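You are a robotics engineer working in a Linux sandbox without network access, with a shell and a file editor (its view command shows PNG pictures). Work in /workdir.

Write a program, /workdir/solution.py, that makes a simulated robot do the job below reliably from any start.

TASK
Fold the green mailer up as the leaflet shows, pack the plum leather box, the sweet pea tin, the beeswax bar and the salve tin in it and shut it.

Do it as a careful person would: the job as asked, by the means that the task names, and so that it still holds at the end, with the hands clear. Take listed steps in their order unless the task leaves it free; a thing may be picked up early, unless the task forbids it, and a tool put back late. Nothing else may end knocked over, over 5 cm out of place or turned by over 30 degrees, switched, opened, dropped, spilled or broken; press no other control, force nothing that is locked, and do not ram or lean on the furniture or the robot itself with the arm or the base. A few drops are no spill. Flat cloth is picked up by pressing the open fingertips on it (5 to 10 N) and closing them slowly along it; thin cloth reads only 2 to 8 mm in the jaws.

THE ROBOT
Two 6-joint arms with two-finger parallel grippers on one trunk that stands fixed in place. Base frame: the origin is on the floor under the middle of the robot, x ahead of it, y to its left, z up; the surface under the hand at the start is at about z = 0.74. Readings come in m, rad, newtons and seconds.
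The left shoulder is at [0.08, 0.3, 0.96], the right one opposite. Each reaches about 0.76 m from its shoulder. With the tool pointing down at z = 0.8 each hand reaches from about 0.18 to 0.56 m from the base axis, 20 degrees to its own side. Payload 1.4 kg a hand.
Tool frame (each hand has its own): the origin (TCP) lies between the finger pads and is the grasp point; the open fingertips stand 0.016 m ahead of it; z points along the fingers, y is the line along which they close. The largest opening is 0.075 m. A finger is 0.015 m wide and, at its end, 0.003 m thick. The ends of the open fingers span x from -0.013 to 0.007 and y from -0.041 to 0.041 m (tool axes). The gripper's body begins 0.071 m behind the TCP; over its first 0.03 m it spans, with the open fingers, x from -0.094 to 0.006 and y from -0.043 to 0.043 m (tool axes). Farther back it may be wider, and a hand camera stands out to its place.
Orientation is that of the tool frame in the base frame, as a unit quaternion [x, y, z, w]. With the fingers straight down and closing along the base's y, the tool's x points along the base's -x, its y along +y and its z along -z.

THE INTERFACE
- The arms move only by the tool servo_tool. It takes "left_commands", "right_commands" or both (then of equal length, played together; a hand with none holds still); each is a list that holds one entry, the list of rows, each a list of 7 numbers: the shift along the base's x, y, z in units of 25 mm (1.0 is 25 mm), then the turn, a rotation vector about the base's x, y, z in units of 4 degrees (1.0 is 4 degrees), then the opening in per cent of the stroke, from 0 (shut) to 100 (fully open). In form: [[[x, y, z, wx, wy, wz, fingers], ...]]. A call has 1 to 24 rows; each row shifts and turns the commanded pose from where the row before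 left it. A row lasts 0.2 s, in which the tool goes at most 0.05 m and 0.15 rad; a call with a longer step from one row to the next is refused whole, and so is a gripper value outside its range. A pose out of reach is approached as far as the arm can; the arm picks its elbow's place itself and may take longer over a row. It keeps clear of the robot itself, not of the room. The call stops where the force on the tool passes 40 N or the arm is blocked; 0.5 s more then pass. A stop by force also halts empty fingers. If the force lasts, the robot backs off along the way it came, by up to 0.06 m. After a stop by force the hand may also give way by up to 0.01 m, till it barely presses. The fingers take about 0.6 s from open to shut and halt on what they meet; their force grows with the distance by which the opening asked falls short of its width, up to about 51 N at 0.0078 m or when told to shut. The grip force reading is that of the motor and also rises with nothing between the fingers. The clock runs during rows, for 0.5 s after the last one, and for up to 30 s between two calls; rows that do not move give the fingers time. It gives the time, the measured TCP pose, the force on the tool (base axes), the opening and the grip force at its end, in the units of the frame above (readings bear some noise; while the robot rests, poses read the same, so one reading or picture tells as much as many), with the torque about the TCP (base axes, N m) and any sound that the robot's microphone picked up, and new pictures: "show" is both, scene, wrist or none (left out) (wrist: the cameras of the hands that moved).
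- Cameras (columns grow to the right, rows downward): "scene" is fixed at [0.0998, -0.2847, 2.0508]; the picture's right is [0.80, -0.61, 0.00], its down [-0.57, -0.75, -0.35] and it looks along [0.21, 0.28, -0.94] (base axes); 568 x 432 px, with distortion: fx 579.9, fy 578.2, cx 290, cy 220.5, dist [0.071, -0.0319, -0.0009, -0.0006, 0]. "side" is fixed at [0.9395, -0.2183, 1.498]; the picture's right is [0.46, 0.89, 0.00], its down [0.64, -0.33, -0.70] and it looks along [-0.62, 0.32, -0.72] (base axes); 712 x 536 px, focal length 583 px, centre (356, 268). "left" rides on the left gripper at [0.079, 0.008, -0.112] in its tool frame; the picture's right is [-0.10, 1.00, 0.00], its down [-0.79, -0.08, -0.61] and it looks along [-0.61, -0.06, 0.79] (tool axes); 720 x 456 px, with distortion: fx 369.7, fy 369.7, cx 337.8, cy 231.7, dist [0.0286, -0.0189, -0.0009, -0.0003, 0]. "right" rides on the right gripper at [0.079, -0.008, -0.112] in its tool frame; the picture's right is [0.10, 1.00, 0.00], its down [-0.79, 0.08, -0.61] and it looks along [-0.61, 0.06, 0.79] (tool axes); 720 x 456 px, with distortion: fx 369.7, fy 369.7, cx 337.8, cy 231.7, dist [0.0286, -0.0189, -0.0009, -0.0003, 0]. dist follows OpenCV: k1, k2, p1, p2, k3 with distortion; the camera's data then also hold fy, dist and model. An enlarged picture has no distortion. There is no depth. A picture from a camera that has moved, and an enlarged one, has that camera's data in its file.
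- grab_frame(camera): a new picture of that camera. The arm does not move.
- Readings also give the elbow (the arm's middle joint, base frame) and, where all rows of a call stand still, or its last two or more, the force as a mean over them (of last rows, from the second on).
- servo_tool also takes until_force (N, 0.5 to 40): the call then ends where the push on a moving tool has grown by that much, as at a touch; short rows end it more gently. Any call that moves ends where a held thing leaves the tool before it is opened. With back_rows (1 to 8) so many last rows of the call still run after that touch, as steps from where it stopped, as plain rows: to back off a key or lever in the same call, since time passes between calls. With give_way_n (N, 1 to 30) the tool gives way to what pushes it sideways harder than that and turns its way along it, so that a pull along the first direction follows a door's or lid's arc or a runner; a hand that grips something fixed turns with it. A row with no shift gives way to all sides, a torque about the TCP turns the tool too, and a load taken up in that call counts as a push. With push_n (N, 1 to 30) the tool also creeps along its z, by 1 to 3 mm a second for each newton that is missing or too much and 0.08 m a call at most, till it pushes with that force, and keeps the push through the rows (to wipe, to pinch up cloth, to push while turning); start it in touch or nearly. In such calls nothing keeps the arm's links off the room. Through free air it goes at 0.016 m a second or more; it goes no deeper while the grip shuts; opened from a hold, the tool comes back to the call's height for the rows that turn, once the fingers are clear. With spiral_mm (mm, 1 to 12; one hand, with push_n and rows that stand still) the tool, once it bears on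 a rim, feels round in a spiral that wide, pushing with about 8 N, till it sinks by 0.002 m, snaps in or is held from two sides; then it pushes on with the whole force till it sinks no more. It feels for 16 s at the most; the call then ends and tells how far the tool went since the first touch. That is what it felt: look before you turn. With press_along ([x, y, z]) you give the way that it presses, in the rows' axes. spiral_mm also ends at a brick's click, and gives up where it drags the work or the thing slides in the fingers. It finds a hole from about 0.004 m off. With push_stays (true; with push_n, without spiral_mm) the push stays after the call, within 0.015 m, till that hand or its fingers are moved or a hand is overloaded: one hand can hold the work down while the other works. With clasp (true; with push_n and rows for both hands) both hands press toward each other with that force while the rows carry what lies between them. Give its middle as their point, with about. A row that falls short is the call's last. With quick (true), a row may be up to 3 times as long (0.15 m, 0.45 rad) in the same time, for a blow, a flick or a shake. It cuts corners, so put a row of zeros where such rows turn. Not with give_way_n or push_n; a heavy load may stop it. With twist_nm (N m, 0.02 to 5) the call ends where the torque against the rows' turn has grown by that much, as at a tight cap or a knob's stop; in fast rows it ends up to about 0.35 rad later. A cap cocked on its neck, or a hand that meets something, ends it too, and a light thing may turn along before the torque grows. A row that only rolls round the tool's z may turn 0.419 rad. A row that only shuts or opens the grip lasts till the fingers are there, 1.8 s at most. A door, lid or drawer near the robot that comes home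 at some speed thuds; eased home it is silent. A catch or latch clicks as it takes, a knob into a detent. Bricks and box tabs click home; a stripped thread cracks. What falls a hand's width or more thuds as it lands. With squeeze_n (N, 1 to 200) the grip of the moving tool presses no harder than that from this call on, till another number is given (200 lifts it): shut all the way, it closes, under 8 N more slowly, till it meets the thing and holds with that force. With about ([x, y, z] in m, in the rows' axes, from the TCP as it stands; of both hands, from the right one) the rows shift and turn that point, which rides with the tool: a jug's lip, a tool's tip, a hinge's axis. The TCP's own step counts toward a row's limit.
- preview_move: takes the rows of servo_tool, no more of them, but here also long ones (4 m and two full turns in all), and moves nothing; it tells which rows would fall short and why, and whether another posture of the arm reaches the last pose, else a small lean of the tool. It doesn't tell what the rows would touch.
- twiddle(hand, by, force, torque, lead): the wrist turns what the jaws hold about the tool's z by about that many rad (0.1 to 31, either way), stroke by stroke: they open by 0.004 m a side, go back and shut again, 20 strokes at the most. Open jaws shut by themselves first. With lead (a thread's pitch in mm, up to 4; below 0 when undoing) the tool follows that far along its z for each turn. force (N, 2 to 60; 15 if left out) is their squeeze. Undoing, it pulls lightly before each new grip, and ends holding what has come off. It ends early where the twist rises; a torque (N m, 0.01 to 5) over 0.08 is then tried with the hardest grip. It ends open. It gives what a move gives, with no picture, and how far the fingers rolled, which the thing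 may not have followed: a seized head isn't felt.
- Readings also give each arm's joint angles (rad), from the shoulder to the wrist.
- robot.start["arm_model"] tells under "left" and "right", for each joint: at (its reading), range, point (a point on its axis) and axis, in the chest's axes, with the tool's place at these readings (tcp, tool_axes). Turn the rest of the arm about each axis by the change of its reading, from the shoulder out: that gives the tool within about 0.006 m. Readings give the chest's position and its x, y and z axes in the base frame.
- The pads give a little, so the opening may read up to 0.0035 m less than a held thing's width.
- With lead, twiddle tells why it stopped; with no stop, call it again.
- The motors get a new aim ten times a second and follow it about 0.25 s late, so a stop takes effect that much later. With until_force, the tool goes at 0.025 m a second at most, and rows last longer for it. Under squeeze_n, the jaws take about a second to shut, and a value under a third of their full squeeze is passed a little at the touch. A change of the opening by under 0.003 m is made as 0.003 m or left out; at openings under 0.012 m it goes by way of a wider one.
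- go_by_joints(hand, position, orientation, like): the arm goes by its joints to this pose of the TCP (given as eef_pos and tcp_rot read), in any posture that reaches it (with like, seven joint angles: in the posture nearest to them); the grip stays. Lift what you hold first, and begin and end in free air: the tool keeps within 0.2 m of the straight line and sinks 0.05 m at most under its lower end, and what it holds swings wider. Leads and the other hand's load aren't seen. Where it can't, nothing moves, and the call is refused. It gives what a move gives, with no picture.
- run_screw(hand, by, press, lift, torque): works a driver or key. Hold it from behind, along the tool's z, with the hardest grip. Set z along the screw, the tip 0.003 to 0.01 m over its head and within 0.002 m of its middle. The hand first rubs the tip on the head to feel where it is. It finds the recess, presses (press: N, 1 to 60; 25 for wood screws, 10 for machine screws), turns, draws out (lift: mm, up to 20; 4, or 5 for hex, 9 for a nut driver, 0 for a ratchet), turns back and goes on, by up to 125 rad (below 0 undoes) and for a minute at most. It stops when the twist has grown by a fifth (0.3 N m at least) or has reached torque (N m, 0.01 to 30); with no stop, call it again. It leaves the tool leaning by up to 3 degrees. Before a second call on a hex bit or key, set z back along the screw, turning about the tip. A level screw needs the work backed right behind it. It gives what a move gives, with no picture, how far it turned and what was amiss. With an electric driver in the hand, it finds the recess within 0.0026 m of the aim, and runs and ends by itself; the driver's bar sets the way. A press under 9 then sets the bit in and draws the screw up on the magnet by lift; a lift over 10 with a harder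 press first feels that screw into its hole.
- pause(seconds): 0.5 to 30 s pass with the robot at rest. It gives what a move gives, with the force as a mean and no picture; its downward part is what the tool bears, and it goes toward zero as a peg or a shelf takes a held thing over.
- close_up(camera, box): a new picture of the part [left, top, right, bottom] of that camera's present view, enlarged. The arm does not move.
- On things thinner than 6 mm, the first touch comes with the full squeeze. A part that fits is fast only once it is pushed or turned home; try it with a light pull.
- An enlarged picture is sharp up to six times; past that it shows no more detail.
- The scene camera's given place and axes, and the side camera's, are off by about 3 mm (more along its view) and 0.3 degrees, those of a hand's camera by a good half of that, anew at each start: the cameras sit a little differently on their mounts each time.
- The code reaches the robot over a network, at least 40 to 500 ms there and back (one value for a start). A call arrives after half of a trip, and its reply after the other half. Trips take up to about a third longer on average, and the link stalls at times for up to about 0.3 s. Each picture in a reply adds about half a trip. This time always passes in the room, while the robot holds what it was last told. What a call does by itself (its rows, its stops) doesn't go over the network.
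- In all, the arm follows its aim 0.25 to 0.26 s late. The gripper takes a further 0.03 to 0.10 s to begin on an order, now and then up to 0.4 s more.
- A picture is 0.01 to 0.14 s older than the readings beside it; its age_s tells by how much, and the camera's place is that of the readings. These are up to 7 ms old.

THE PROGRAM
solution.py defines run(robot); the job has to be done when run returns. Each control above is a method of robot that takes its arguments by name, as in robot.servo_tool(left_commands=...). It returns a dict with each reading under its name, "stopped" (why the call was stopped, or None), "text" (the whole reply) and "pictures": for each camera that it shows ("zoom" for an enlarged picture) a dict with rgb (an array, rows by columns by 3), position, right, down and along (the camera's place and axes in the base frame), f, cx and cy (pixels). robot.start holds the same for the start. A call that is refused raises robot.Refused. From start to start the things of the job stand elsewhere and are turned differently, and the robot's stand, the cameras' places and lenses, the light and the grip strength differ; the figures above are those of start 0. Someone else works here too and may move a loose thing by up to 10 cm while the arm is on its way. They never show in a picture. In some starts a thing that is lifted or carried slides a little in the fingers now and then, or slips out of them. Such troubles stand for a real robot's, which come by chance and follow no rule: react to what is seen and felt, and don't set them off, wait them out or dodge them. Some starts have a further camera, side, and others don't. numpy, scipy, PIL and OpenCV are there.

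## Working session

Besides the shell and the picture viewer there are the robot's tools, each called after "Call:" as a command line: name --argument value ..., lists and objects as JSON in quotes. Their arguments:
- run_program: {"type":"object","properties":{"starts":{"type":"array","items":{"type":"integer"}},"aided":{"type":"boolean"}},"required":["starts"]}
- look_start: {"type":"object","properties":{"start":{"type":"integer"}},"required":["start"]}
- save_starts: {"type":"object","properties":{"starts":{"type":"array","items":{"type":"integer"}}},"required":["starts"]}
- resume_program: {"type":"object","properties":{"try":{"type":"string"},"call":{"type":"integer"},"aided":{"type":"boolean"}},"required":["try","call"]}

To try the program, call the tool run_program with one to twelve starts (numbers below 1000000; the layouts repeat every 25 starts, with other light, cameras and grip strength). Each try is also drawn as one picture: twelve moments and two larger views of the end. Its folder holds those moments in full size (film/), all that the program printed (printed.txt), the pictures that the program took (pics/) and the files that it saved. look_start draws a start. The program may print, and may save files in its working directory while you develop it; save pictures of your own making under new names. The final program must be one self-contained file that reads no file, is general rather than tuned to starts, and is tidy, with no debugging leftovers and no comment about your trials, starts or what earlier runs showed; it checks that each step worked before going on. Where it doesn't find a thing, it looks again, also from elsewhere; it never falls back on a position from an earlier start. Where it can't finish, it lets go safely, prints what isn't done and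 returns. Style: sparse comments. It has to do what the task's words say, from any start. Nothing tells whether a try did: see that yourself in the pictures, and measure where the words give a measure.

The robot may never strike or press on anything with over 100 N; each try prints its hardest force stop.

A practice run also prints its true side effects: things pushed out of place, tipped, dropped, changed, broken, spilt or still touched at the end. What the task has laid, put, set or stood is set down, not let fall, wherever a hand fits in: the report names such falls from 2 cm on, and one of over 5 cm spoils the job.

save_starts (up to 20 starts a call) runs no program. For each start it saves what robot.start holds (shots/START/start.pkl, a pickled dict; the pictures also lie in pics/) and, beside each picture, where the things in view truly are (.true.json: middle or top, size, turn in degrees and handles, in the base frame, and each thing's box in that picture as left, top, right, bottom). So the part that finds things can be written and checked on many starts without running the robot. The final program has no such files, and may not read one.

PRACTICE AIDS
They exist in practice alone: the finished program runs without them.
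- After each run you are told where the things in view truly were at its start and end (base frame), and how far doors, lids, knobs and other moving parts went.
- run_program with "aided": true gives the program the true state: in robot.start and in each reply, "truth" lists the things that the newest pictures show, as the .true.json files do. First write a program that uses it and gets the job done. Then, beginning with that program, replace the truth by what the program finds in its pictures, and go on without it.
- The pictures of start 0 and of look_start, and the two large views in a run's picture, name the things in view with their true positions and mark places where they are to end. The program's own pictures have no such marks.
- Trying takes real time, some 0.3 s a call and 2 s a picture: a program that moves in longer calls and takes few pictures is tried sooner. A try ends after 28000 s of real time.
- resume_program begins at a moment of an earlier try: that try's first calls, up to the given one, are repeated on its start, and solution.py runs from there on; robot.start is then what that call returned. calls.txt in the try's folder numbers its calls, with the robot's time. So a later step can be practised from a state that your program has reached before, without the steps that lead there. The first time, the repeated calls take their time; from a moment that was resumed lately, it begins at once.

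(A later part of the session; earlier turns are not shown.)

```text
truly, parts that move: green mailer right front ear turns from 90 (shut) to 0 (open) degrees: -0 at the start, -0 to 166.9 on the way, 89.6 at the end; green mailer left inner wall turns from 90 (shut) to 0 (open) degrees: 0 at the start, -1.6 to 104.8 on the way, 92.1 at the end; green mailer left wall top turns from 90 (shut) to 0 (open) degrees: 0 at the start, 0 to 94.8 on the way, 87.3 at the end; green mailer left front ear turns from 90 (shut) to 0 (open) degrees: -0 at the start, -0 to 164.7 on the way, 89.6 at the end; green mailer right outer wall turns from 90 (shut) to 0 (open) degrees: 0 at the start, 0 to 90.4 on the way, 89.6 at the end; green mailer left outer wall turns from 90 (shut) to 0 (open) degrees: 0 at the start, 0 to 89.9 on the way, 89.6 at the end; green mailer right wall top turns from 90 (shut) to 0 (open) degrees: 0 at the start, 0 to 95.9 on the way, 90.1 at the end; green mailer right inner wall turns from 90 (shut) to 0 (open) degrees: 0 at the start, -1.7 to 110.7 on the way, 89.3 at the end
Could not pack item 4 of 4 at this try: the sweet pea tin has moved
Could not pack item 4 of 4 at this try: the sweet pea tin has moved

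start 211: the program ran to its end; ended at 896 s after 499 calls; force stops 0; side effects: gift box lid is still touched; gift box flap is still touched; gift seeds does not stay where it was left; gift wax does not stay where it was left; gift box does not stay where it was left; gift salve does not stay where it was left; picture: runs/050_start211/film.png
truly, at the start (base frame, m): green mailer middle [0.319, 0.061, 0.741], turned -69.0 degrees; plum leather box middle [0.522, -0.255, 0.749], turned -166.0 degrees; green mailer inside top [0.323, 0.062, 0.743], turned -69.0 degrees; sweet pea tin middle [0.455, 0.411, 0.748], turned -174.0 degrees; beeswax bar middle [0.373, 0.315, 0.748], turned -177.0 degrees; salve tin middle [0.298, -0.231, 0.749], turned -136.0 degrees; green mailer right front ear middle [0.274, -0.101, 0.741], turned to -0.0 degrees (shut 90.0, open 0.0); green mailer left back ear middle [0.364, 0.222, 0.741], turned to 0.0 degrees (shut 90.0, open 0.0); green mailer left outer wall middle [0.268, 0.194, 0.741], turned to 0.0 degrees (shut 90.0, open 0.0); green mailer left wall top middle [0.255, 0.229, 0.741], turned to 0.0 degrees (shut 90.0, open 0.0); green mailer front wall middle [0.225, 0.025, 0.741], turned to 0.0 degrees (shut 90.0, open 0.0); green mailer right outer wall middle [0.369, -0.072, 0.741], turned to 0.0 degrees (shut 90.0, open 0.0); green mailer left inner wall middle [0.242, 0.263, 0.741], turned to 0.0 degrees (shut 90.0, open 0.0); green mailer right wall top middle [0.382, -0.107, 0.741], turned to 0.0 degrees (shut 90.0, open 0.0); green mailer left lid wing middle [0.463, 0.247, 0.741], turned to 0.0 degrees (shut 90.0, open 0.0); green mailer back wall middle [0.413, 0.096, 0.741], turned to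 -0.0 degrees (shut 90.0, open 0.0)
truly, at the end (base frame, m): green mailer middle [0.267, -0.308, 0.747], turned -107.0 degrees; plum leather box middle [0.276, -0.379, 0.755], turned 163.0 degrees; green mailer inside top [0.27, -0.309, 0.749], turned -107.0 degrees; sweet pea tin middle [0.267, -0.298, 0.758], turned 71.0 degrees; beeswax bar middle [0.319, -0.24, 0.76], turned 161.0 degrees; salve tin middle [0.308, -0.316, 0.757], turned 179.0 degrees; green mailer tuck flap middle [0.309, -0.329, 0.936], turned to 106.3 degrees (shut 90.0, open 0.0); green mailer lid middle [0.335, -0.335, 0.879], turned to -1.2 degrees (shut 90.0, open 0.0); green mailer left lid wing middle [0.339, -0.235, 0.885], turned to 89.2 degrees (shut 90.0, open 0.0); green mailer right lid wing middle [0.281, -0.419, 0.877], turned to 91.9 degrees (shut 90.0, open 0.0); green mailer left wall top middle [0.299, -0.211, 0.82], turned to 90.2 degrees (shut 90.0, open 0.0); green mailer back wall middle [0.331, -0.33, 0.78], turned to 89.0 degrees (shut 90.0, open 0.0); green mailer left back ear middle [0.334, -0.22, 0.784], turned to 89.6 degrees (shut 90.0, open 0.0); green mailer left inner wall middle [0.297, -0.213, 0.786], turned to 89.2 degrees (shut 90.0, open 0.0); green mailer left outer wall middle [0.299, -0.206, 0.786], turned to 89.6 degrees (shut 90.0, open 0.0); green mailer right wall top middle [0.235, -0.411, 0.811], turned to 87.8 degrees (shut 90.0, open 0.0)
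truly, parts that move: green mailer right front ear turns from 90 (shut) to 0 (open) degrees: -0 at the start, -0 to 163.7 on the way, 89.6 at the end; green mailer left back ear turns from 90 (shut) to 0 (open) degrees: 0 at the start, -12 to 166.4 on the way, 89.6 at the end; green mailer left outer wall turns from 90 (shut) to 0 (open) degrees: 0 at the start, -0.1 to 90.4 on the way, 89.6 at the end; green mailer left wall top turns from 90 (shut) to 0 (open) degrees: 0 at the start, 0 to 96.1 on the way, 90.2 at the end; green mailer front wall turns from 90 (shut) to 0 (open) degrees: 0 at the start, 0 to 89.6 on the way, 89.6 at the end; green mailer right outer wall turns from 90 (shut) to 0 (open) degrees: 0 at the start, 0 to 90 on the way, 89.6 at the end; green mailer left inner wall turns from 90 (shut) to 0 (open) degrees: 0 at the start, 0 to 109.4 on the way, 89.2 at the end; green mailer right wall top turns from 90 (shut) to 0 (open) degrees: 0 at the start, -0.3 to 96.3 on the way, 87.8 at the end
Could not press the lid home at this try: the mailer has moved
Could not fold the tuck at this try: no hand can get at the side wall
Could not shift the mailer at this try: no hand can get at the side wall
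Could not shift the mailer at this try: no hand can get at the side wall
Could not shift the mailer at this try: no hand can get at the side wall
Could not shift the mailer at this try: no hand can get at the side wall
Could not shift the mailer at this try: no hand can get at the side wall
```

```bash
cd /workdir; ls runs | tail -15; cat dry_a.txt | tail -30; for s in 200 201 204 205 208 210 211 213 215 217 220 223; do echo "== $s"; grep -E "TROUBLE|RESULT" runs/050_start$s/log.txt | sed -E 's/ ?[LR](be|fe|inner|outer|top):[-0-9?()]+//g' | cut -c1-220; done
```

```text
049_start126
049_start133
049_start149
050_start200
050_start201
050_start204
050_start205
050_start208
050_start210
050_start211
050_start213
050_start215
050_start217
050_start220
050_start223
1 None t=590 cpu=33 ['move the beeswax bar aside', 'move the salve tin aside', 'press the lid home']
2 None t=571 cpu=26 ['press the lid home']
3 None t=569 cpu=31 ['pack item 4 of 4', 'press the lid home']
5 None t=561 cpu=41 ['press the lid home']
6 None t=556 cpu=37 ['press the lid home']
7 None t=577 cpu=34 ['move the plum leather box aside', 'press the lid home']
9 None t=552 cpu=36 ['press the lid home']
10 None t=572 cpu=28 ['press the lid home']
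11 None t=573 cpu=35 ['move the salve tin aside', 'press the lid home']
12 None t=577 cpu=35 ['pack item 4 of 4', 'press the lid home']
14 None t=588 cpu=26 ['pack item 3 of 4', 'pack item 4 of 4', 'press the lid home']
15 None t=576 cpu=35 ['move the salve tin aside', 'press the lid home']
16 None t=575 cpu=33 ['move the salve tin aside', 'press the lid home']
18 None t=559 cpu=32 ['press the lid home']
19 None t=595 cpu=27 ['pack item 3 of 4', 'pack item 4 of 4', 'press the lid home']
21 None t=574 cpu=25 ['pack item 4 of 4', 'press the lid home']
22 None t=559 cpu=27 ['press the lid home']
23 None t=595 cpu=28 ['move the beeswax bar aside', 'pack item 4 of 4', 'press the lid home']
24 None t=551 cpu=31 ['press the lid home']
== 200
    x=X(robot); log('RESULT', x.work()); x.checkpoint('end'); x.report()
== 201
TROUBLE Failure('the salve tin has moved') 
RESULT None
== 204
RESULT lift the left side
== 205
TROUBLE Failure('the sweet pea tin has moved') 
TROUBLE Failure('the sweet pea tin has moved') 
RESULT None
== 208
RESULT shut the lid
== 210
TROUBLE Failure('the salve tin is not where it was') 
    x=X(robot); log('RESULT', x.work()); x.checkpoint('end'); x.report()
== 211
TROUBLE Failure('the mailer has moved') 
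TROUBLE NoPlan('no hand can get at the side wall') 
TROUBLE NoPlan('no hand can get at the side wall') 
TROUBLE NoPlan('no hand can get at the side wall') 
TROUBLE NoPlan('no hand can get at the side wall') 
TROUBLE NoPlan('no hand can get at the side wall') 
TROUBLE NoPlan('no hand can get at the side wall') 
RESULT shift the mailer
== 213
TROUBLE Failure('the grip missed the beeswax bar') 
TROUBLE Failure('the beeswax bar has moved') 
TROUBLE Failure('the sweet pea tin has moved') 
TROUBLE Failure('the sweet pea tin has moved') 
RESULT press the lid home
== 215
    x=X(robot); log('RESULT', x.work()); x.checkpoint('end'); x.report()
== 217
RESULT press the lid home
== 220
TROUBLE Failure('the plum leather box has moved') 
TROUBLE Failure('the mailer has moved') 
TROUBLE Failure('the mailer has moved') 
TROUBLE Failure('there is no clear way for the hands') 
TROUBLE Failure('the grip missed the side wall') 
TROUBLE Failure('the mailer has moved') 
TROUBLE NoPlan('no hand can get at the side wall') 
TROUBLE NoPlan('no hand can get at the side wall') 
TROUBLE NoPlan('no hand can get at the side wall') 
TROUBLE NoPlan('no hand can get at the side wall') 
TROUBLE NoPlan('no hand can get at the side wall') 
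TROUBLE NoPlan('no hand can get at the side wall') 
RESULT shift the mailer
== 223
TROUBLE Stopped('a hand was held up (stopped in row 6 (right hand): the held thing left the tool; the commanded pose is now the measured one)') 
TROUBLE Stopped('a hand was held up (stopped in row 6 (left hand): the held thing left the tool; the commanded pose is now the measured one)') 
TROUBLE Stopped('a hand was held up (stopped in row 6 (left hand): the held thing left the tool; the commanded pose is now the measured one)') 
RESULT press the lid home
```

```bash
cd /workdir; wc -l src/*; cat src/h_lid.py
```

```text
   152 src/a_core.py
    90 src/b_model.py
   250 src/c_space.py
   361 src/d_view.py
   104 src/e_items.py
   206 src/e_motion.py
    82 src/f_sight.py
   634 src/g_work.py
   179 src/h_lid.py
   165 src/i_pack.py
   413 src/k_job.py
   121 src/x_base.py
     9 src/z_run.txt
  2766 total


# Shutting: angles of the lid and the tuck, the tool's lean toward the robot, the push away from the robot and down.
LOWER = ((12, 68, -5, 0, 1.6), (28, 68, -8, 0, 1.8), (42, 68, -6, 0.5, 2))
TUCK_IN = ((47, 80, 0, 2, 2.4), (49, 96, 12, 3.5, 2.7), (51, 107, 18, 4.2, 2.8), (53, 114, 22, 4.2, 3), (66, 114, 28, 4, 2.8))
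PRESS = ((72, 14), (82, 8))
LID_END, ON_TUCK = 0.2635, 0.048


class Lid(Work):
    """The strokes that fold the tuck and the wings and shut the lid."""

    def plan_tuck(self, hand, angle, lid):
        s, now = SIDE[hand], self.belief.angles
        states = [{'tuck': a, 'lid': np.interp(a, (max(40, now['tuck']), angle), (now['lid'], lid))} for a in steps(now['tuck'], angle, 13)]
        frames = np.array([self.belief.poses(state)['tuck'] for state in states])
        options, strokes = list(product(range(20, 86, 5), (1, -1), (24, 34), (45, 66))), []
        for slant, sign, along, across in options:
            z = -np.cos(rad(slant)) * EX - s * np.sin(rad(slant)) * EY
            path = frames @ by_tip(facing(z, sign * np.cross(EZ, z)), LID_END * EX + mm(along, s * across, 1.4))
            strokes.append([shifted(path[0], -0.06 * path[0][:3, 2]), *path[[0, *range(len(path))]]])
        stations = [Station(self.room(hand), 0.044), Station(self.room(hand, None, ['tuck']), 0.044)]
        stations += [Station(self.room(hand, state, ['tuck']), 0.004) for state in states]
        best, worst = choose(hand, np.array(strokes), stations, [((slant - 50) / 20) ** 2 for slant, *_ in options])
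        log('   tuck', hand, round(worst), options[best])
        if worst < TIGHT:
            entry, _, *path = strokes[best]
            plan = Plan(worst, hand, Aim(entry, 0.044), [Aim(T, 0) for T in path])
            plan.states = states
            return plan

    def fold_tuck(self, plan):
        """Pinch the tuck and turn it."""
        hand, (grip, *arc) = plan.hand, self.begin(plan)
        self.move({hand: [Aim(shifted(grip.T, -0.045 * grip.T[:3, 2]), rows=2), Aim(grip.T)]}, 0.015)
        self.move({hand: [Aim(grip.T, 0.015), Aim(grip.T, 0, rows=3)]}, rest=1, squeeze_n=40)
        self.move({hand: arc}, 0.012, 0.11, rest=1)
        self.report()
        self.creased('tuck', plan.states[-1]['tuck'] - 5)
        back = [aim for aim, state in zip(arc, plan.states[1:]) if state['tuck'] > self.belief.angles['tuck'] - 7][::-1]
        T = back[-1].T
        self.move({hand: back + [Aim(T, 0.03, rows=4), Aim(shifted(T, -0.06 * T[:3, 2]))]}, 0.018, 0.13, squeeze_n=200)

    def plan_wing(self, hand):
        """One open finger swings the wing round, while the other passes behind the lid."""
        s, wing, now, gap = SIDE[hand], f'{hand} wing', self.belief.angles, 0.066
        angles = steps(min(now[wing], 90) - 1, 135, 14)
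        states = [{wing: a, 'lid': now['lid'] + 8 * np.cos(rad(a)) * min((a - angles[0]) / 20, 1)} for a in angles]
        frames = [self.belief.poses(state)[wing] for state in states]
        points = [apply(frame, mm(192, s * 140, -3 * np.clip(np.cos(rad(a)) * 2, 0, 1))) for a, frame in zip(angles, frames)]
        points.insert(0, points[0] - 0.018 * frames[0][:3, 2])
        lid, options, strokes = self.belief.poses()['lid'][:3, :3], list(product(range(20, 61, 8), (0, -12, 12, 24))), []
        for slant, swing in options:
            R = lid @ rot(EX, s * rad(swing)) @ facing(-np.sin(rad(slant)) * EX - s * np.cos(rad(slant)) * EY, EX)
            strokes.append([by_tip(R, point, TIP + (0.005, np.sign(R[:, 1] @ lid[:, 2]) * gap / 2, 0)) for point in points])
        pushes = [1.15 * crease(wing, a, angles[0]) / 0.044 * frame[:3, 2] for a, frame in zip(angles, frames)]
        stations = [Station(self.room(hand), gap)] + [Station(self.room(hand, state, [wing]), gap, push) for state, push in zip(states, pushes)]
        best, worst = choose(hand, np.array(strokes), stations, [((slant - 36) / 10) ** 2 + (swing / 8) ** 2 for slant, swing in options])
        log('   wing', hand, round(worst), options[best])
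        if worst < TIGHT:
            entry, *path = strokes[best]
            return Plan(worst, hand, Aim(entry, gap), [Aim(T, gap, push) for T, push in zip(path, pushes)])

    def fold_wing(self, plan, gap):
        """Swing a wing round and squeeze it flat against the lid."""
        hand, path = plan.hand, self.begin(plan)
        self.move({hand: path[:1]}, 0.01)
        self.move({hand: path[1:]}, 0.007)
        self.report()
        T = path[-1].T
        self.move({hand: [Aim(T, 0.03, path[-1].push, 3), Aim(T, gap, rows=2)]}, rest=2, squeeze_n=200)
        self.report()
        self.move({hand: [Aim(T, plan.entry.gap, rows=3), Aim(shifted(T, 0.06 * SIDE[hand] * self.belief.M[:3, 1]))]}, 0.018)
        self.creased(f'{hand} wing', 158)

    def plan_backstop(self, hand):
        """The shut fingers set on the table with their straight edge along the back wall."""
        s, gap, options = SIDE[hand], 0.006, list(product((45, 50, 55, 60), (30, 40, 50, 60), (1, 4)))
        poses = self.belief.M @ np.array([by_tip(rot(EZ, -s * rad(swing)) @ rot(EX, -s * rad(lean)) @ DOWN, mm(74, s * y, 4.7)) for lean, y, swing in options])
        strokes = np.stack([pose(p=self.belief.M[:3, :3] @ mm(22, s * 10, 25)) @ poses, poses], 1)
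        stations = [Station(self.room(hand, alone=True), gap), Station(self.space(None, ['back', 'lid', 'floor', f'{hand} back ear', *SIDES[hand]]), gap, -CLAMP * EZ)]
        best, worst = choose(hand, strokes, stations, [((y - 30) / 10) ** 2 + swing / 2 for _, y, swing in options])
        log('   backstop', hand, round(worst), options[best])
        if worst < TIGHT:
            return Plan(worst, hand, Aim(strokes[best, 0], gap), [Aim(poses[best], gap)])

    def backstop(self, plan):
        hand, (aim,) = plan.hand, self.begin(plan)
        out = self.belief.M[:3, 0]
        self.move({hand: [Aim(shifted(aim.T, 0.008 * (out + EZ)))]}, 0.012)
        self.settle([hand], 0.003)
        self.touch({hand: [Aim(shifted(aim.T, 0.003 * EZ)), Aim(aim.T, push=-2 * EZ, rows=2), Aim(aim.T, push=-CLAMP * EZ)]})
        self.hold(hand, 0.025 * (out + EZ), 'back')

    def shutting(self, slope):
        """Moments of shutting: fold angles, the point between the fingertips, the jaws' line and opening, the push.

        While the lid is high, the tool leans toward the robot by up to this slope more."""
        now, moments = self.belief.angles, []
        fallen = now['back'] - 90
        keys = [key for key in LOWER if key[0] > now['lid'] + fallen + 5] + [*TUCK_IN]
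        for lid, tuck, lean, force, down in [(now['lid'] + fallen, now['tuck'], keys[0][2], 0, 1), *keys]:
            state, high = {'lid': lid - fallen, 'tuck': tuck}, np.interp(lid, (0, 44), (1, 0))
            frames, across = panel_poses(np.eye(4), {**now, **state}), rot(EY, -rad(lean + high * slope)) @ EX
            tip, normal = apply(frames['tuck'], (LID_END + ON_TUCK) * EX), frames['lid'][:3, 2]
            gap = min(max((frames['lid'][:3, 3] - tip) @ normal / (across @ normal), 0.03) + 0.04 * high, 0.073)
            moments.append((state, tip + gap / 2 * across, across, gap, (force, 0, -down)))
        state, middle, across, gap, _ = moments[0]
        moments.insert(0, (state, middle + mm(-10, 0, 36), across, gap, (0, 0, 0)))
        for lid, lean in PRESS:
            state, across = {'lid': lid - fallen, 'tuck': 166 - 0.85 * lid}, rot(EY, -rad(lean)) @ EX
            tip = apply(panel_poses(np.eye(4), {**now, **state})['lid'], (LID_END - 0.04) * EX)
            moments.append((state, tip - 0.035 * across, across, 0.07, (0, 0, -3.5)))
        state, middle, across, gap, _ = moments[-1]
        return moments + [(state, middle + 0.09 * EZ, across, gap, (0, 0, 0))]

    def plan_shut(self, hand, slope):
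        """One finger leads the lid down while the other bends the tuck in behind the front wall."""
        M, s, moments = self.belief.M, SIDE[hand], self.shutting(slope)
        options, strokes = list(product((-50, -35, -20, 0), (0, 10, 20, 30), (0, 10, 20), (1, -1))), []
        for y, first, last, sign in options:
            rolls = np.interp([state['lid'] for state, *_ in moments], (0, 50), (first, last))
            strokes.append([M @ by_tip(rot(across, -s * rad(roll)) @ facing(np.cross(EY, across), sign * EY), middle + mm(0, s * y, 0),
                                       TIP + (0.006 * s * sign * min(roll / 8, 1), 0, 0)) for (_, middle, across, _, _), roll in zip(moments, rolls)])
        stations = [Station(self.room(hand, state, alone=True), gap, M[:3, :3] @ push) for state, _, _, gap, push in moments]
        wish = [((y + 35) / 10) ** 2 + (first / 15) ** 2 + (last / 8) ** 2 + (slope / 15) ** 2 for y, first, last, _ in options]
        best, worst = choose(hand, np.array(strokes), stations, wish)
        log('   shut', hand, slope, round(worst), options[best], [round(1000 * station.gap) for station in stations])
        if worst < TIGHT:
            entry, *path = (Aim(T, station.gap, station.push) for T, station in zip(strokes[best], stations))
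            return Plan(worst + wish[best], hand, entry, path)

    def shut(self, plan):
        hand, (*path, off) = plan.hand, self.begin(plan)
        bending = len(path) - len(PRESS) - len(TUCK_IN) + 1
        self.move({hand: [Aim(shifted(path[0].T, 0.012 * EZ), path[0].gap)]}, 0.012)
        for fold in ('lid', 'tuck'):
            self.belief.loosen(fold, rad(30))
        self.move({hand: path[:bending]}, 0.008, 0.06)
        self.report()
        self.insist(hand, path[bending:-len(PRESS)])
        self.move({hand: path[-len(PRESS):]}, 0.008, 0.06)
        self.report()
        self.lift(hand, off.T)

    def insist(self, hand, path):
        """Follow a path aim by aim, each time making up for what the hand has been pushed off it."""
        lead = np.zeros(3)
        for k, aim in enumerate(path + path[-1:] * 2):
            self.move({hand: [Aim(shifted(aim.T, lead), aim.gap, aim.push)]}, 0.006, 0.05)
            miss = (aim.T - self.arms[hand].T)[:3, 3]
            lead = np.clip(lead + 0.8 * miss, -0.02, 0.02)
            log('      lead', (lead @ self.belief.M[:3, :3] * 1000).round(1))
            self.report()
            if k >= len(path) - 1 and miss[2] > -0.005:
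                return

    def lift(self, hand, off):
        """Ease a hand off the lid."""
        T = self.arms[hand].aim.T
        self.move({hand: [Aim(T, push=-2 * EZ, rows=2), Aim(between(T, off, 0.3), rows=4), Aim(off)]}, 0.012)

    def plan_press(self, hand):
        """The open fingertips on the front of the lid, once the tuck is in."""
        lid, options = self.belief.poses()['lid'], list(product(HOLDING, (25, 0, 50)))
        points = [(apply(lid, mm(232, y * SIDE[hand], -45)), apply(self.belief.M, mm(-32, y * SIDE[hand], 71))) for _, y in options]
        strokes = np.array([[by_tip(self.belief.M[:3, :3] @ R, point) for point in pair] for (R, _), pair in zip(options, points)])
        stations = [Station(self.room(hand, alone=True), 0.03), Station(self.room(hand, None, PANELS, True), 0.03, -CLAMP * EZ)]
        best, worst = choose(hand, strokes, stations, [50 * (1 + R[2, 2]) + abs(y - 25) / 10 for R, y in options])
        if worst < TIGHT:
            return Plan(worst, hand, Aim(strokes[best, 0], 0.03), [Aim(T, 0.03) for T in strokes[best]])

    def press(self, plan, force):
        hand, (above, down) = plan.hand, self.begin(plan)
        self.move({hand: [Aim(between(above.T, down.T, 0.4))]}, 0.012)
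        self.touch({hand: [Aim(down.T, push=-3 * EZ)]})
        self.move({hand: [Aim(down.T, push=-force * EZ, rows=4)]}, rest=2)
        self.report()
        self.lift(hand, above.T)
```

```bash
cd /workdir; cat src/k_job.py
```

```text
TRIES, SETBACKS = 5, 12
NUDGES = mm((8, 0, 0), (-8, 0, 0), (18, 0, 0), (0, 25, 0), (0, -25, 0))


class Job(Packer):
    """Chooses each step from what is seen of the mailer and the items, so that one that failed is taken again."""

    def __init__(self, robot):
        super().__init__(robot)
        self.goal, self.astray, self.checked, self.stuck = None, False, False, set()

    def find_mailer(self, views):
        belief = self.belief
        belief.set('place', (0.38, 0, 0), belief.first[belief.at['place']])
        if belief.search(views, 0.208, rad(45)) < 0.4:
            return False
        seen, found = sum(belief.fit(views).values())
        return found > max(40, 0.5 * seen)

    def lookouts(self, turn, lean, height, aside):
        """Clear poses from which the hands' cameras see the blank."""
        middle, space, aims = apply(self.belief.M, (0.03, 0, 0)), self.space(), {}
        for hand, s in SIDE.items():
            R = rot(EZ, -s * rad(turn)) @ DOWN @ rot(EY, rad(lean[0])) @ rot(EX, s * rad(lean[1]))
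            wanted = middle + 0.11 * R[:, 0] * (1, 1, 0) + (0, s * aside, height)
            offsets = np.array(list(product(steps(-0.1, 0.1, 0.025), s * steps(0, 0.12, 0.03), (0, 0.03))))
            T = pose(R, wanted + offsets)
            cost = space.cost(hand, T, SPAN, 0.012) + 1e3 * (s * (T[:, 1, 3] - middle[1] / 2) < 0.12)
            aims[hand] = Aim(T[(cost + 100 * np.linalg.norm(offsets, axis=1)).argmin()], SPAN)
            space = space.beside(hand, aims[hand].T, SPAN)
        return aims

    def survey(self):
        """Find the blank and the items, and learn the arms' offsets by looking at the blank from several sides."""
        pictures = {camera: self.call('grab_frame', camera=camera)['pictures'][camera] if self.fixed else picture
                    for camera, picture in self.robot.start['pictures'].items()}
        self.fixed = {camera: self.view(camera, picture) for camera, picture in pictures.items() if camera not in HANDS}
        views = list(self.fixed.values())
        if not self.find_mailer(views if self.tries['find the mailer'] > 1 else [self.fixed['scene']]):
            aside = self.tries['find the mailer'] % 2 * 0.1 * EY
            self.move({hand: [Aim(shifted(arm.T, 0.03 * EZ)), Aim(shifted(PARKED[hand].T, SIDE[hand] * aside))] for hand, arm in self.arms.items()})
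            return
        self.belief.fit([self.view(camera, picture) for camera, picture in pictures.items() if camera != 'scene'])
        self.home, self.edge = self.belief.M[:3, 3], self.outline()[:, 0].min() - 0.015
        for arm in self.arms.values():
            arm.aim = Aim(arm.T, STROKE)
        for lookout in ((100, (10, 10), 0.1, 0.06), (30, (0, -14), 0.13, 0.08), (85, (-12, 0), 0.08, 0.03)):
            self.arrange(self.lookouts(*lookout))
            views += self.look(HANDS)[0]
        for view in views:
            self.belief.aim(view)
        self.seek(views)

    def in_the_way(self, goal):
        room = self.crowding(np.concatenate([apply(T, ITEMS[name].rim) for name, (T, _) in self.things.items()]), goal)
        return [name for name, part in zip(self.things, np.split(room, len(self.things))) if part.min() < 0.008]

    def choose_place(self):
        """Where to fold: within easy reach, on the table, short of the leaflet and with few items in the way."""
        places = []
        for x, y, turn in product(steps(0.38, 0.42, 0.01), steps(-0.11, 0.11, 0.02), (0, -4, 4)):
            beyond = max(self.edge + 0.119 - x, x - self.home[0] - 0.088, abs(y - self.home[1]) - 0.1, 0)
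            cost = ((x - 0.39) / 0.015) ** 2 + (y / 0.06) ** 2 + (turn / 3) ** 2 + (beyond / 0.002) ** 2
            places.append((cost, pose(rot(EZ, rad(55 * y - 3 * np.sign(y) + turn)), (x, y, TABLE_Z))))
        least = min(cost for cost, _ in places)
        places = [(cost + sum(30 if name in self.stuck else 6 for name in self.in_the_way(M)), M) for cost, M in places if cost < least + 12]
        return min(places, key=itemgetter(0))[1]

    def clearing(self, goal):
        for name in self.in_the_way(goal):
            if name not in self.stuck:
                return f'move the {name} aside', lambda: self.clear(name, goal)

    def nearer(self, name):
        """The free hands, the one nearer to this item first."""
        return sorted((hand for hand in HANDS if not self.grips(hand)), key=lambda hand: -SIDE[hand] * self.things[name][0][1, 3])

    def clear(self, name, goal):
        plan = cheapest((self.plan_fetch(hand, name, goal) for hand in self.nearer(name)), 40)
        if plan:
            self.carry(plan, name)
        else:
            self.stuck.add(name)
            self.goal = self.choose_place()

    def plan_wall(self, hand, wall, angles, goal=None):
        """A hoist of a wall by this hand's ear to one of these angles; on the way, the mailer is dragged to the goal."""
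        M, now, plans = self.belief.M, self.belief.angles[wall], []
        for angle in angles:
            states = [{wall: a} for a in steps(now, angle if goal is None else 35, 12)]
            if goal is not None:
                states += [{wall: 35, 'floor': between(M, goal, share)} for share in (0.25, 0.5, 0.75)]
                states += [{wall: a, 'floor': goal} for a in [*steps(35, angle, 12)] + [angle, angle - 15, 34] * (wall == 'back')]
            plans.append(dearer(self.plan_hoist(hand, wall, states), 2 * (angles[0] - angle)))
            if plans[-1] and plans[-1].cost < 25:
                break
        return cheapest(plans)

    def turn_wall(self, wall, angles, goal=None):
        """Pry one of a wall's ears up, take it by both edges and turn the wall by it."""
        def plans():
            for hand in sorted(HANDS, key=lambda hand: -SIDE[hand] * self.belief.M[1, 3]):
                plan, ear = self.plan_wall(hand, wall, angles, goal), f'{hand} {wall} ear'
                if plan and self.belief.angles[ear] < 9:
                    plan = dearer(self.plan_pry(hand, wall), plan.cost + 15)
                yield dearer(plan, 20 * self.tries[ear] + 25 * (wall == 'front' and SIDE[hand] * self.belief.M[1, 3] < 0))

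        plan = best_plan(plans(), f'{wall} wall', 30)
        hand, ear = plan.hand, f'{plan.hand} {wall} ear'
        self.tries[ear] += 1
        if self.belief.angles[ear] < 9:
            self.pry(plan, ear)
            self.creased(ear, 40)
            self.review(ear)
            if self.belief.angles[ear] < 9:
                self.watch_for_items(apply(self.belief.poses()[ear], PANELS[ear].spots.mean(0)))
                raise Failure('the ear did not rise')
            plan = best_plan([self.plan_wall(hand, wall, angles, goal)], 'ear')
        self.hoist(plan)
        return ear, max(state[wall] for state in plan.states)

    def watch_for_items(self, point):
        """See whether an item has been put where a finger was to go."""
        views = [*map(self.grab, HANDS), *self.zooms(point, 0.14)]
        for name, (T, _) in list(self.things.items()):
            if np.linalg.norm(T[:3, 3] - point) < 0.2:
                self.spot(name, views, pose(p=(*point[:2], T[2, 3])), 0.1, SURE)

    def start_back(self):
        ear, angle = self.turn_wall('back', (69, 65, 55, 45), self.goal)
        self.let_go()
        self.belief.put(self.goal, 0.006)
        self.creased('back', angle - 10)
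        self.review('back', ear)

    def plan_back(self, hand, first, high):
        """The shut fingers reach in under a wing and lead the lid over; they move up the wing, as this side of the blank lifts."""
        wing, angles = f'{hand} wing', [*steps(min(self.belief.angles['back'], 100) - 1, 118, 12), 124, 128, 131, 140, 150]
        spots = [mm(np.interp(a, (25, 55, 88, 118, 124, 131), (first, high, high - 3, 180, 160, 121)),
                    SIDE[hand] * np.interp(a, (25, 55, 90, 131), (112, 104, 97, 70)), 0) for a in angles]
        states = [{'back': a, wing: max(self.belief.angles[wing], np.interp(a, (23, 33, 60, 90), (5, 10, 10, 0)))} for a in angles]
        return self.plan_push(hand, ('back', wing, 'lid', 'tuck'), spots, states, SIDES[OTHER[hand]][::2], 16, self.under_wing, 1.7 * TIGHT)

    def fold_back(self):
        """Fold the back wall far over, so that it springs back to upright."""
        low = self.belief.angles['back'] < 40
        plans = (dearer(self.plan_back(hand, *spot), extra + 40 * low * self.tries[hand + ' lid push'])
                 for *spot, extra in ((208, 226, 0), (200, 218, 20)) for hand in HANDS)
        plan = best_plan(plans, 'lid', 85)
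        self.tries[plan.hand + ' lid push'] += 1
        self.push(plan)
        self.review('back', 'lid', 'left back ear', 'right back ear', f'{plan.hand} wing')

    def start_front(self):
        M = self.belief.M
        goal = shifted(M, (0.393 - M[0, 3]) * EX) if M[0, 3] < 0.38 else None
        ear, angle = self.turn_wall('front', (55, 48, 41), goal)
        if goal is not None:
            self.belief.put(goal, 0.006)
        self.belief.set('front', rad(angle - 4), rad(6))
        self.review('front', ear)

    def stand_front(self):
        hands = [hand for hand in HANDS if not self.grips(hand)]
        self.grip_front(best_plan((dearer(self.plan_grip(hand), self.belief.angles[f'{hand} front ear']) for hand in hands), 'front wall'))
        self.astray = False
        self.belief.loosen('place', (0.006, 0.006, 0.03))
        self.review(None, 'left front ear', 'right front ear')
        if np.any(np.greater(distance(self.belief.M, self.goal), (0.012, rad(4)))):
            self.slide(self.goal)

    def fold_ear(self, hand, wall):
        ear = f'{hand} {wall} ear'
        states = [{ear: a} for a in steps(self.belief.angles[ear] - 1, 158, 15)]
        spots = [mm(x, SIDE[hand] * y, 0) for x, y in {'front': ((-104, 150), (-112, 155), (-95, 145)), 'back': ((93, 150), (104, 155), (88, 142))}[wall]]
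        self.push(best_plan((self.plan_push(hand, (ear,), spot, states) for spot in spots), ear, 50))
        self.review(ear, wall)

    def raise_back(self, hand):
        states = [{'back': a} for a in steps(self.belief.angles['back'] - 3, 95, 8)]
        spots = [mm(x, SIDE[hand] * y, 0) for x, y in ((205, 104), (230, 104), (250, 85), (185, 102))]
        self.push(best_plan((self.plan_push(hand, (f'{hand} wing', 'lid'), spot, states) for spot in spots), 'lid', 25))
        self.review('back', 'lid')

    def brace(self, hand):
        self.bridge(best_plan([self.plan_bridge(hand)], 'ears'))
        self.review()
        for _ in range(3):
            front, back = itemgetter('front', 'back')(self.belief.angles)
            if front > 86.3 and 86.5 < back < 90.5:
                break
            self.draw_walls(*np.clip((88 - front, 88.2 - back), -4, 6))
            self.review()

    def lift_side(self, hand):
        outer, *others = SIDES[hand]
        self.pry(best_plan([self.plan_flap(hand)], 'side'), outer)
        self.creased(outer, 56)
        self.review(outer, *others)
        if self.belief.angles[outer] < 12:
            self.watch_for_items(apply(self.belief.M, (0, 0.27 * SIDE[hand], 0)))

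    def fold_side(self, hand):
        self.roll_side(best_plan([self.plan_side(hand)], 'side'))
        if self.holding == hand:
            self.review(None, 'front', 'back')
        else:
            self.belief.loosen('place', (0.004, 0.004, 0.02))
            self.look(folds=SIDES[hand])

    def shift_box(self, goal):
        if self.grip not in ('front', 'side'):
            self.grip_side(next(hand for hand in HANDS if SIDES[hand][0] in self.belief.locked))
        self.slide(goal)

    def nudge_box(self):
        self.astray = False
        self.shift_box(shifted(self.goal, NUDGES[(self.tries['shift the mailer'] - 1) % len(NUDGES)]))

    def centre_box(self):
        """Slide the box to the middle, as far as the items beside it allow."""
        self.goal = BOX_PLACE
        for share in (1, 0.75, 0.5, 0.25):
            goal = between(self.belief.M, BOX_PLACE, share)
            if all(abs(T[1, 3] - goal[1, 3]) > 0.21 or (goal - self.belief.M)[1, 3] * T[1, 3] < 0
                   for name, (T, _) in self.things.items() if name not in self.packed):
                shift, turn = distance(self.belief.M, goal)
                return self.shift_box(goal) if shift > 0.012 or turn > rad(4) else None

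    def packing_plans(self, names):
        """Plans that pack an item, then those that bring one nearer, then those that pack one with the farther hand."""
        for planner, extra, which in ((self.plan_pack, 0, 0), (self.plan_fetch, 25, 0), (self.plan_pack, 0, 1)):
            for name in names:
                plan = dearer(planner(self.nearer(name)[which], name), extra + 40 * bool(extra) * self.tries['fetch ' + name])
                if plan:
                    plan.item = name
                    yield plan
                    if plan.cost < 30 + extra:
                        return

    def pack(self):
        """Carry an item; where no hand can get at one, slide the box away from it."""
        self.let_go()
        names, M = [name for name in ITEMS if name not in self.packed], self.belief.M
        plan = cheapest(self.packing_plans(names), 0)
        if plan:
            self.tries['fetch ' + plan.item] += not plan.boxed
            self.checked = False
            return self.carry(plan, plan.item)
        T = inv(M) @ self.things[names[0]][0]
        if np.all(np.abs(T[:2, 3]) < (0.06, 0.1)):
            self.packed[names[0]] = T
        else:
            self.shift_box(shifted(M, -0.04 * np.sign(T[1, 3]) * EY))

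    def check_contents(self):
        self.arrange(PARKED)
        views, _ = self.look()
        unseen = [name for name in ITEMS if not self.spot(name, views, self.things[name][0], 0.03, LIKELY)]
        views = self.tiles() if unseen else ()
        for name in unseen:
            self.spot(name, views, pose(p=(0.45, 0, TABLE_Z + ITEMS[name].half[2])), (0.3, 0.53), SURE + 0.03)
        self.checked = True

    def crease_tuck(self):
        hand = HANDS[1 - self.tries['fold the tuck'] % 2]
        self.grip_side(OTHER[hand])
        plans = (dearer(self.plan_tuck(hand, angle, lid), 4 * (114 - angle)) for angle, lid in ((114, -18), (110, -17), (104, -17), (96, -20)))
        self.fold_tuck(best_plan(plans, 'tuck', 30))
        self.review('tuck', 'lid')

    def crease_wing(self, hand):
        self.grip_side(OTHER[hand])
        self.fold_wing(best_plan([self.plan_wing(hand)], 'wing'), 0.019 - 0.003 * self.tries[f'fold the {hand} wing'])
        self.review(f'{hand} wing', 'lid')

    def shut_lid(self):
        if self.grip != 'back':
            self.let_go()
            self.backstop(best_plan((dearer(self.plan_backstop(hand), 10 * self.tries[hand + ' backstop']) for hand in HANDS), 'back wall', 0))
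            self.tries[self.holding + ' backstop'] += 1
        self.shut(best_plan((self.plan_shut(OTHER[self.holding], slope) for slope in (15, 25, 35)), 'lid', 0))
        self.belief.set('lid', rad(75), rad(20))
        self.belief.set('tuck', rad(100), rad(15))
        self.review('lid')
        if self.belief.angles['lid'] < 66:
            self.belief.set('tuck', rad(56), rad(15))
            self.review('tuck', 'lid')

    def press_lid(self):
        self.press(best_plan((self.plan_press(hand) for hand in HANDS if not self.grips(hand)), 'lid'), 8 + 4 * self.tries['press the lid home'])
        self.belief.set('lid', rad(88), rad(5))
        self.belief.set('tuck', rad(92), rad(5))
        self.review('lid')

    def stand_back(self):
        self.arrange(PARKED)
        self.review('lid', 'tuck')

    def folding(self):
        angles, locked = self.belief.angles, len(self.belief.locked)
        if self.grip == 'front' and angles['front'] < 75 or self.grip == 'ears' and min(angles['front'], angles['back']) < 84:
            return 'take a new hold', lambda: (self.let_go(), self.review('front', 'back'))
        if not locked and self.grip not in ('front', 'ears'):
            if angles['front'] > 30:
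                return 'stand the front wall up', self.stand_front
            self.goal = self.choose_place() if self.goal is None else self.goal
            shift, turn = distance(self.belief.M, self.goal)
            again = shift > 0.016 or turn > rad(7) or angles['back'] < 20
            if angles['back'] < 10 or angles['back'] < 40 and again and self.tries['start the back wall'] < 2 + self.tries['fold the back wall']:
                return self.clearing(self.goal) or ('start the back wall', self.start_back)
            if angles['back'] < 80 - 8 * self.tries['fold the back wall']:
                return 'fold the back wall', self.fold_back
            return self.clearing(self.belief.M) or ('start the front wall', self.start_front)
        if self.astray and self.grip != 'ears':
            return 'shift the mailer', self.nudge_box
        if locked == 6:
            return None
        if not self.grip:
            return 'hold the box', lambda: self.grip_side(next(hand for hand in HANDS if SIDES[hand][0] in self.belief.locked))
        hand = OTHER[self.holding]
        for wall in ('front', 'back'):
            if angles[f'{hand} {wall} ear'] < 76 - 6 * self.tries[f'fold the {hand} {wall} ear']:
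                return f'fold the {hand} {wall} ear', lambda: self.fold_ear(hand, wall)
        if self.grip == 'front':
            if angles['back'] < 68:
                return 'raise the back wall', lambda: self.raise_back(hand)
            return 'brace the walls', lambda: self.brace(hand)
        if angles[f'{hand} outer'] < 12:
            return self.clearing(self.belief.M) or (f'lift the {hand} side', lambda: self.lift_side(hand))
        return f'fold the {hand} side', lambda: self.fold_side(hand)

    def packing(self):
        if not self.tries['centre the box']:
            return 'centre the box', self.centre_box
        if len(self.packed) < len(ITEMS):
            return f'pack item {len(self.packed) + 1} of {len(ITEMS)}', self.pack
        if not self.checked:
            return 'check the contents', self.check_contents
        if not self.tries['centre the packed box']:
            return 'centre the packed box', self.centre_box

    def closing(self):
        angles = self.belief.angles
        lid = angles['lid'] + angles['back'] - 90
        if lid < 25:
            if angles['tuck'] < 48 - 6 * self.tries['fold the tuck']:
                return 'fold the tuck', self.crease_tuck
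            for hand in sorted(HANDS, key=self.grips):
                if angles[f'{hand} wing'] < 77:
                    return f'fold the {hand} wing', lambda: self.crease_wing(hand)
        if lid < 66:
            return 'shut the lid', self.shut_lid
        if lid < 88 - self.tries['press the lid home'] or not self.tries['press the lid home']:
            return 'press the lid home', self.press_lid
        if self.holding or any(distance(arm.aim.T, PARKED[hand].T)[0] > 0.02 for hand, arm in self.arms.items()):
            return 'take the hands away', self.stand_back

    def next_step(self):
        if self.home is None:
            return 'find the mailer', self.survey
        for name in ITEMS:
            if name not in self.things:
                return f'find the {name}', self.seek
        return self.folding() or self.packing() or self.closing()

    def withdraw(self, hand):
        """Take a hand off whatever it may touch."""
        aim, other = self.arms[hand].aim, self.arms[OTHER[hand]].aim
        if aim.gap < 0.005 and self.arms[hand].gap > 0.002:
            self.move({hand: [Aim(aim.T, min(self.arms[hand].gap + 0.02, STROKE), rows=3)]})
        gap, space = self.arms[hand].aim.gap, self.space().beside(OTHER[hand], other.T, other.gap, other.push)
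        if aim.push.any() or space.cost(hand, aim.T[None], gap, 0.006)[0] > 30:
            self.move({hand: [Aim(aim.T), Aim(self.way_off(hand, aim.T, gap, space))]}, 0.012)

    def recover(self, failure):
        self.cargo.clear()
        stalled = isinstance(failure, NoPlan)
        if any(self.belief.doubt(fold) > rad(12) for fold in FOLDS):
            self.review()
        if self.holding and (self.grip not in ('front', 'ears', 'side') or stalled and self.grip == 'ears' or not self.arms[self.holding].aim.push.any()):
            self.let_go()
        for hand in HANDS:
            if hand != self.holding:
                self.withdraw(hand)
        self.astray |= stalled
        self.belief.loosen('place', (0.004, 0.004, 0.02))
        self.review(None, *set(FOLDS) - self.belief.locked)

    def give_up(self):
        for step in (self.let_go, *(partial(self.withdraw, hand) for hand in HANDS), partial(self.arrange, PARKED)):
            with suppress(Exception):
                step()

    def work(self):
        """Returns the step that could not be done, or None."""
        setbacks = 0
        for what, step in iter(self.next_step, None):
            setbacks += self.tries[what] > 0
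            self.tries[what] += 1
            if self.tries[what] > TRIES or setbacks > SETBACKS:
                self.give_up()
                return what
            self.announce(what)
            try:
                step()
            except Exception as failure:
                print(f'Could not {what} at this try: {failure}')
                self.trouble(failure)
                with suppress(Exception):
                    self.recover(failure)
```

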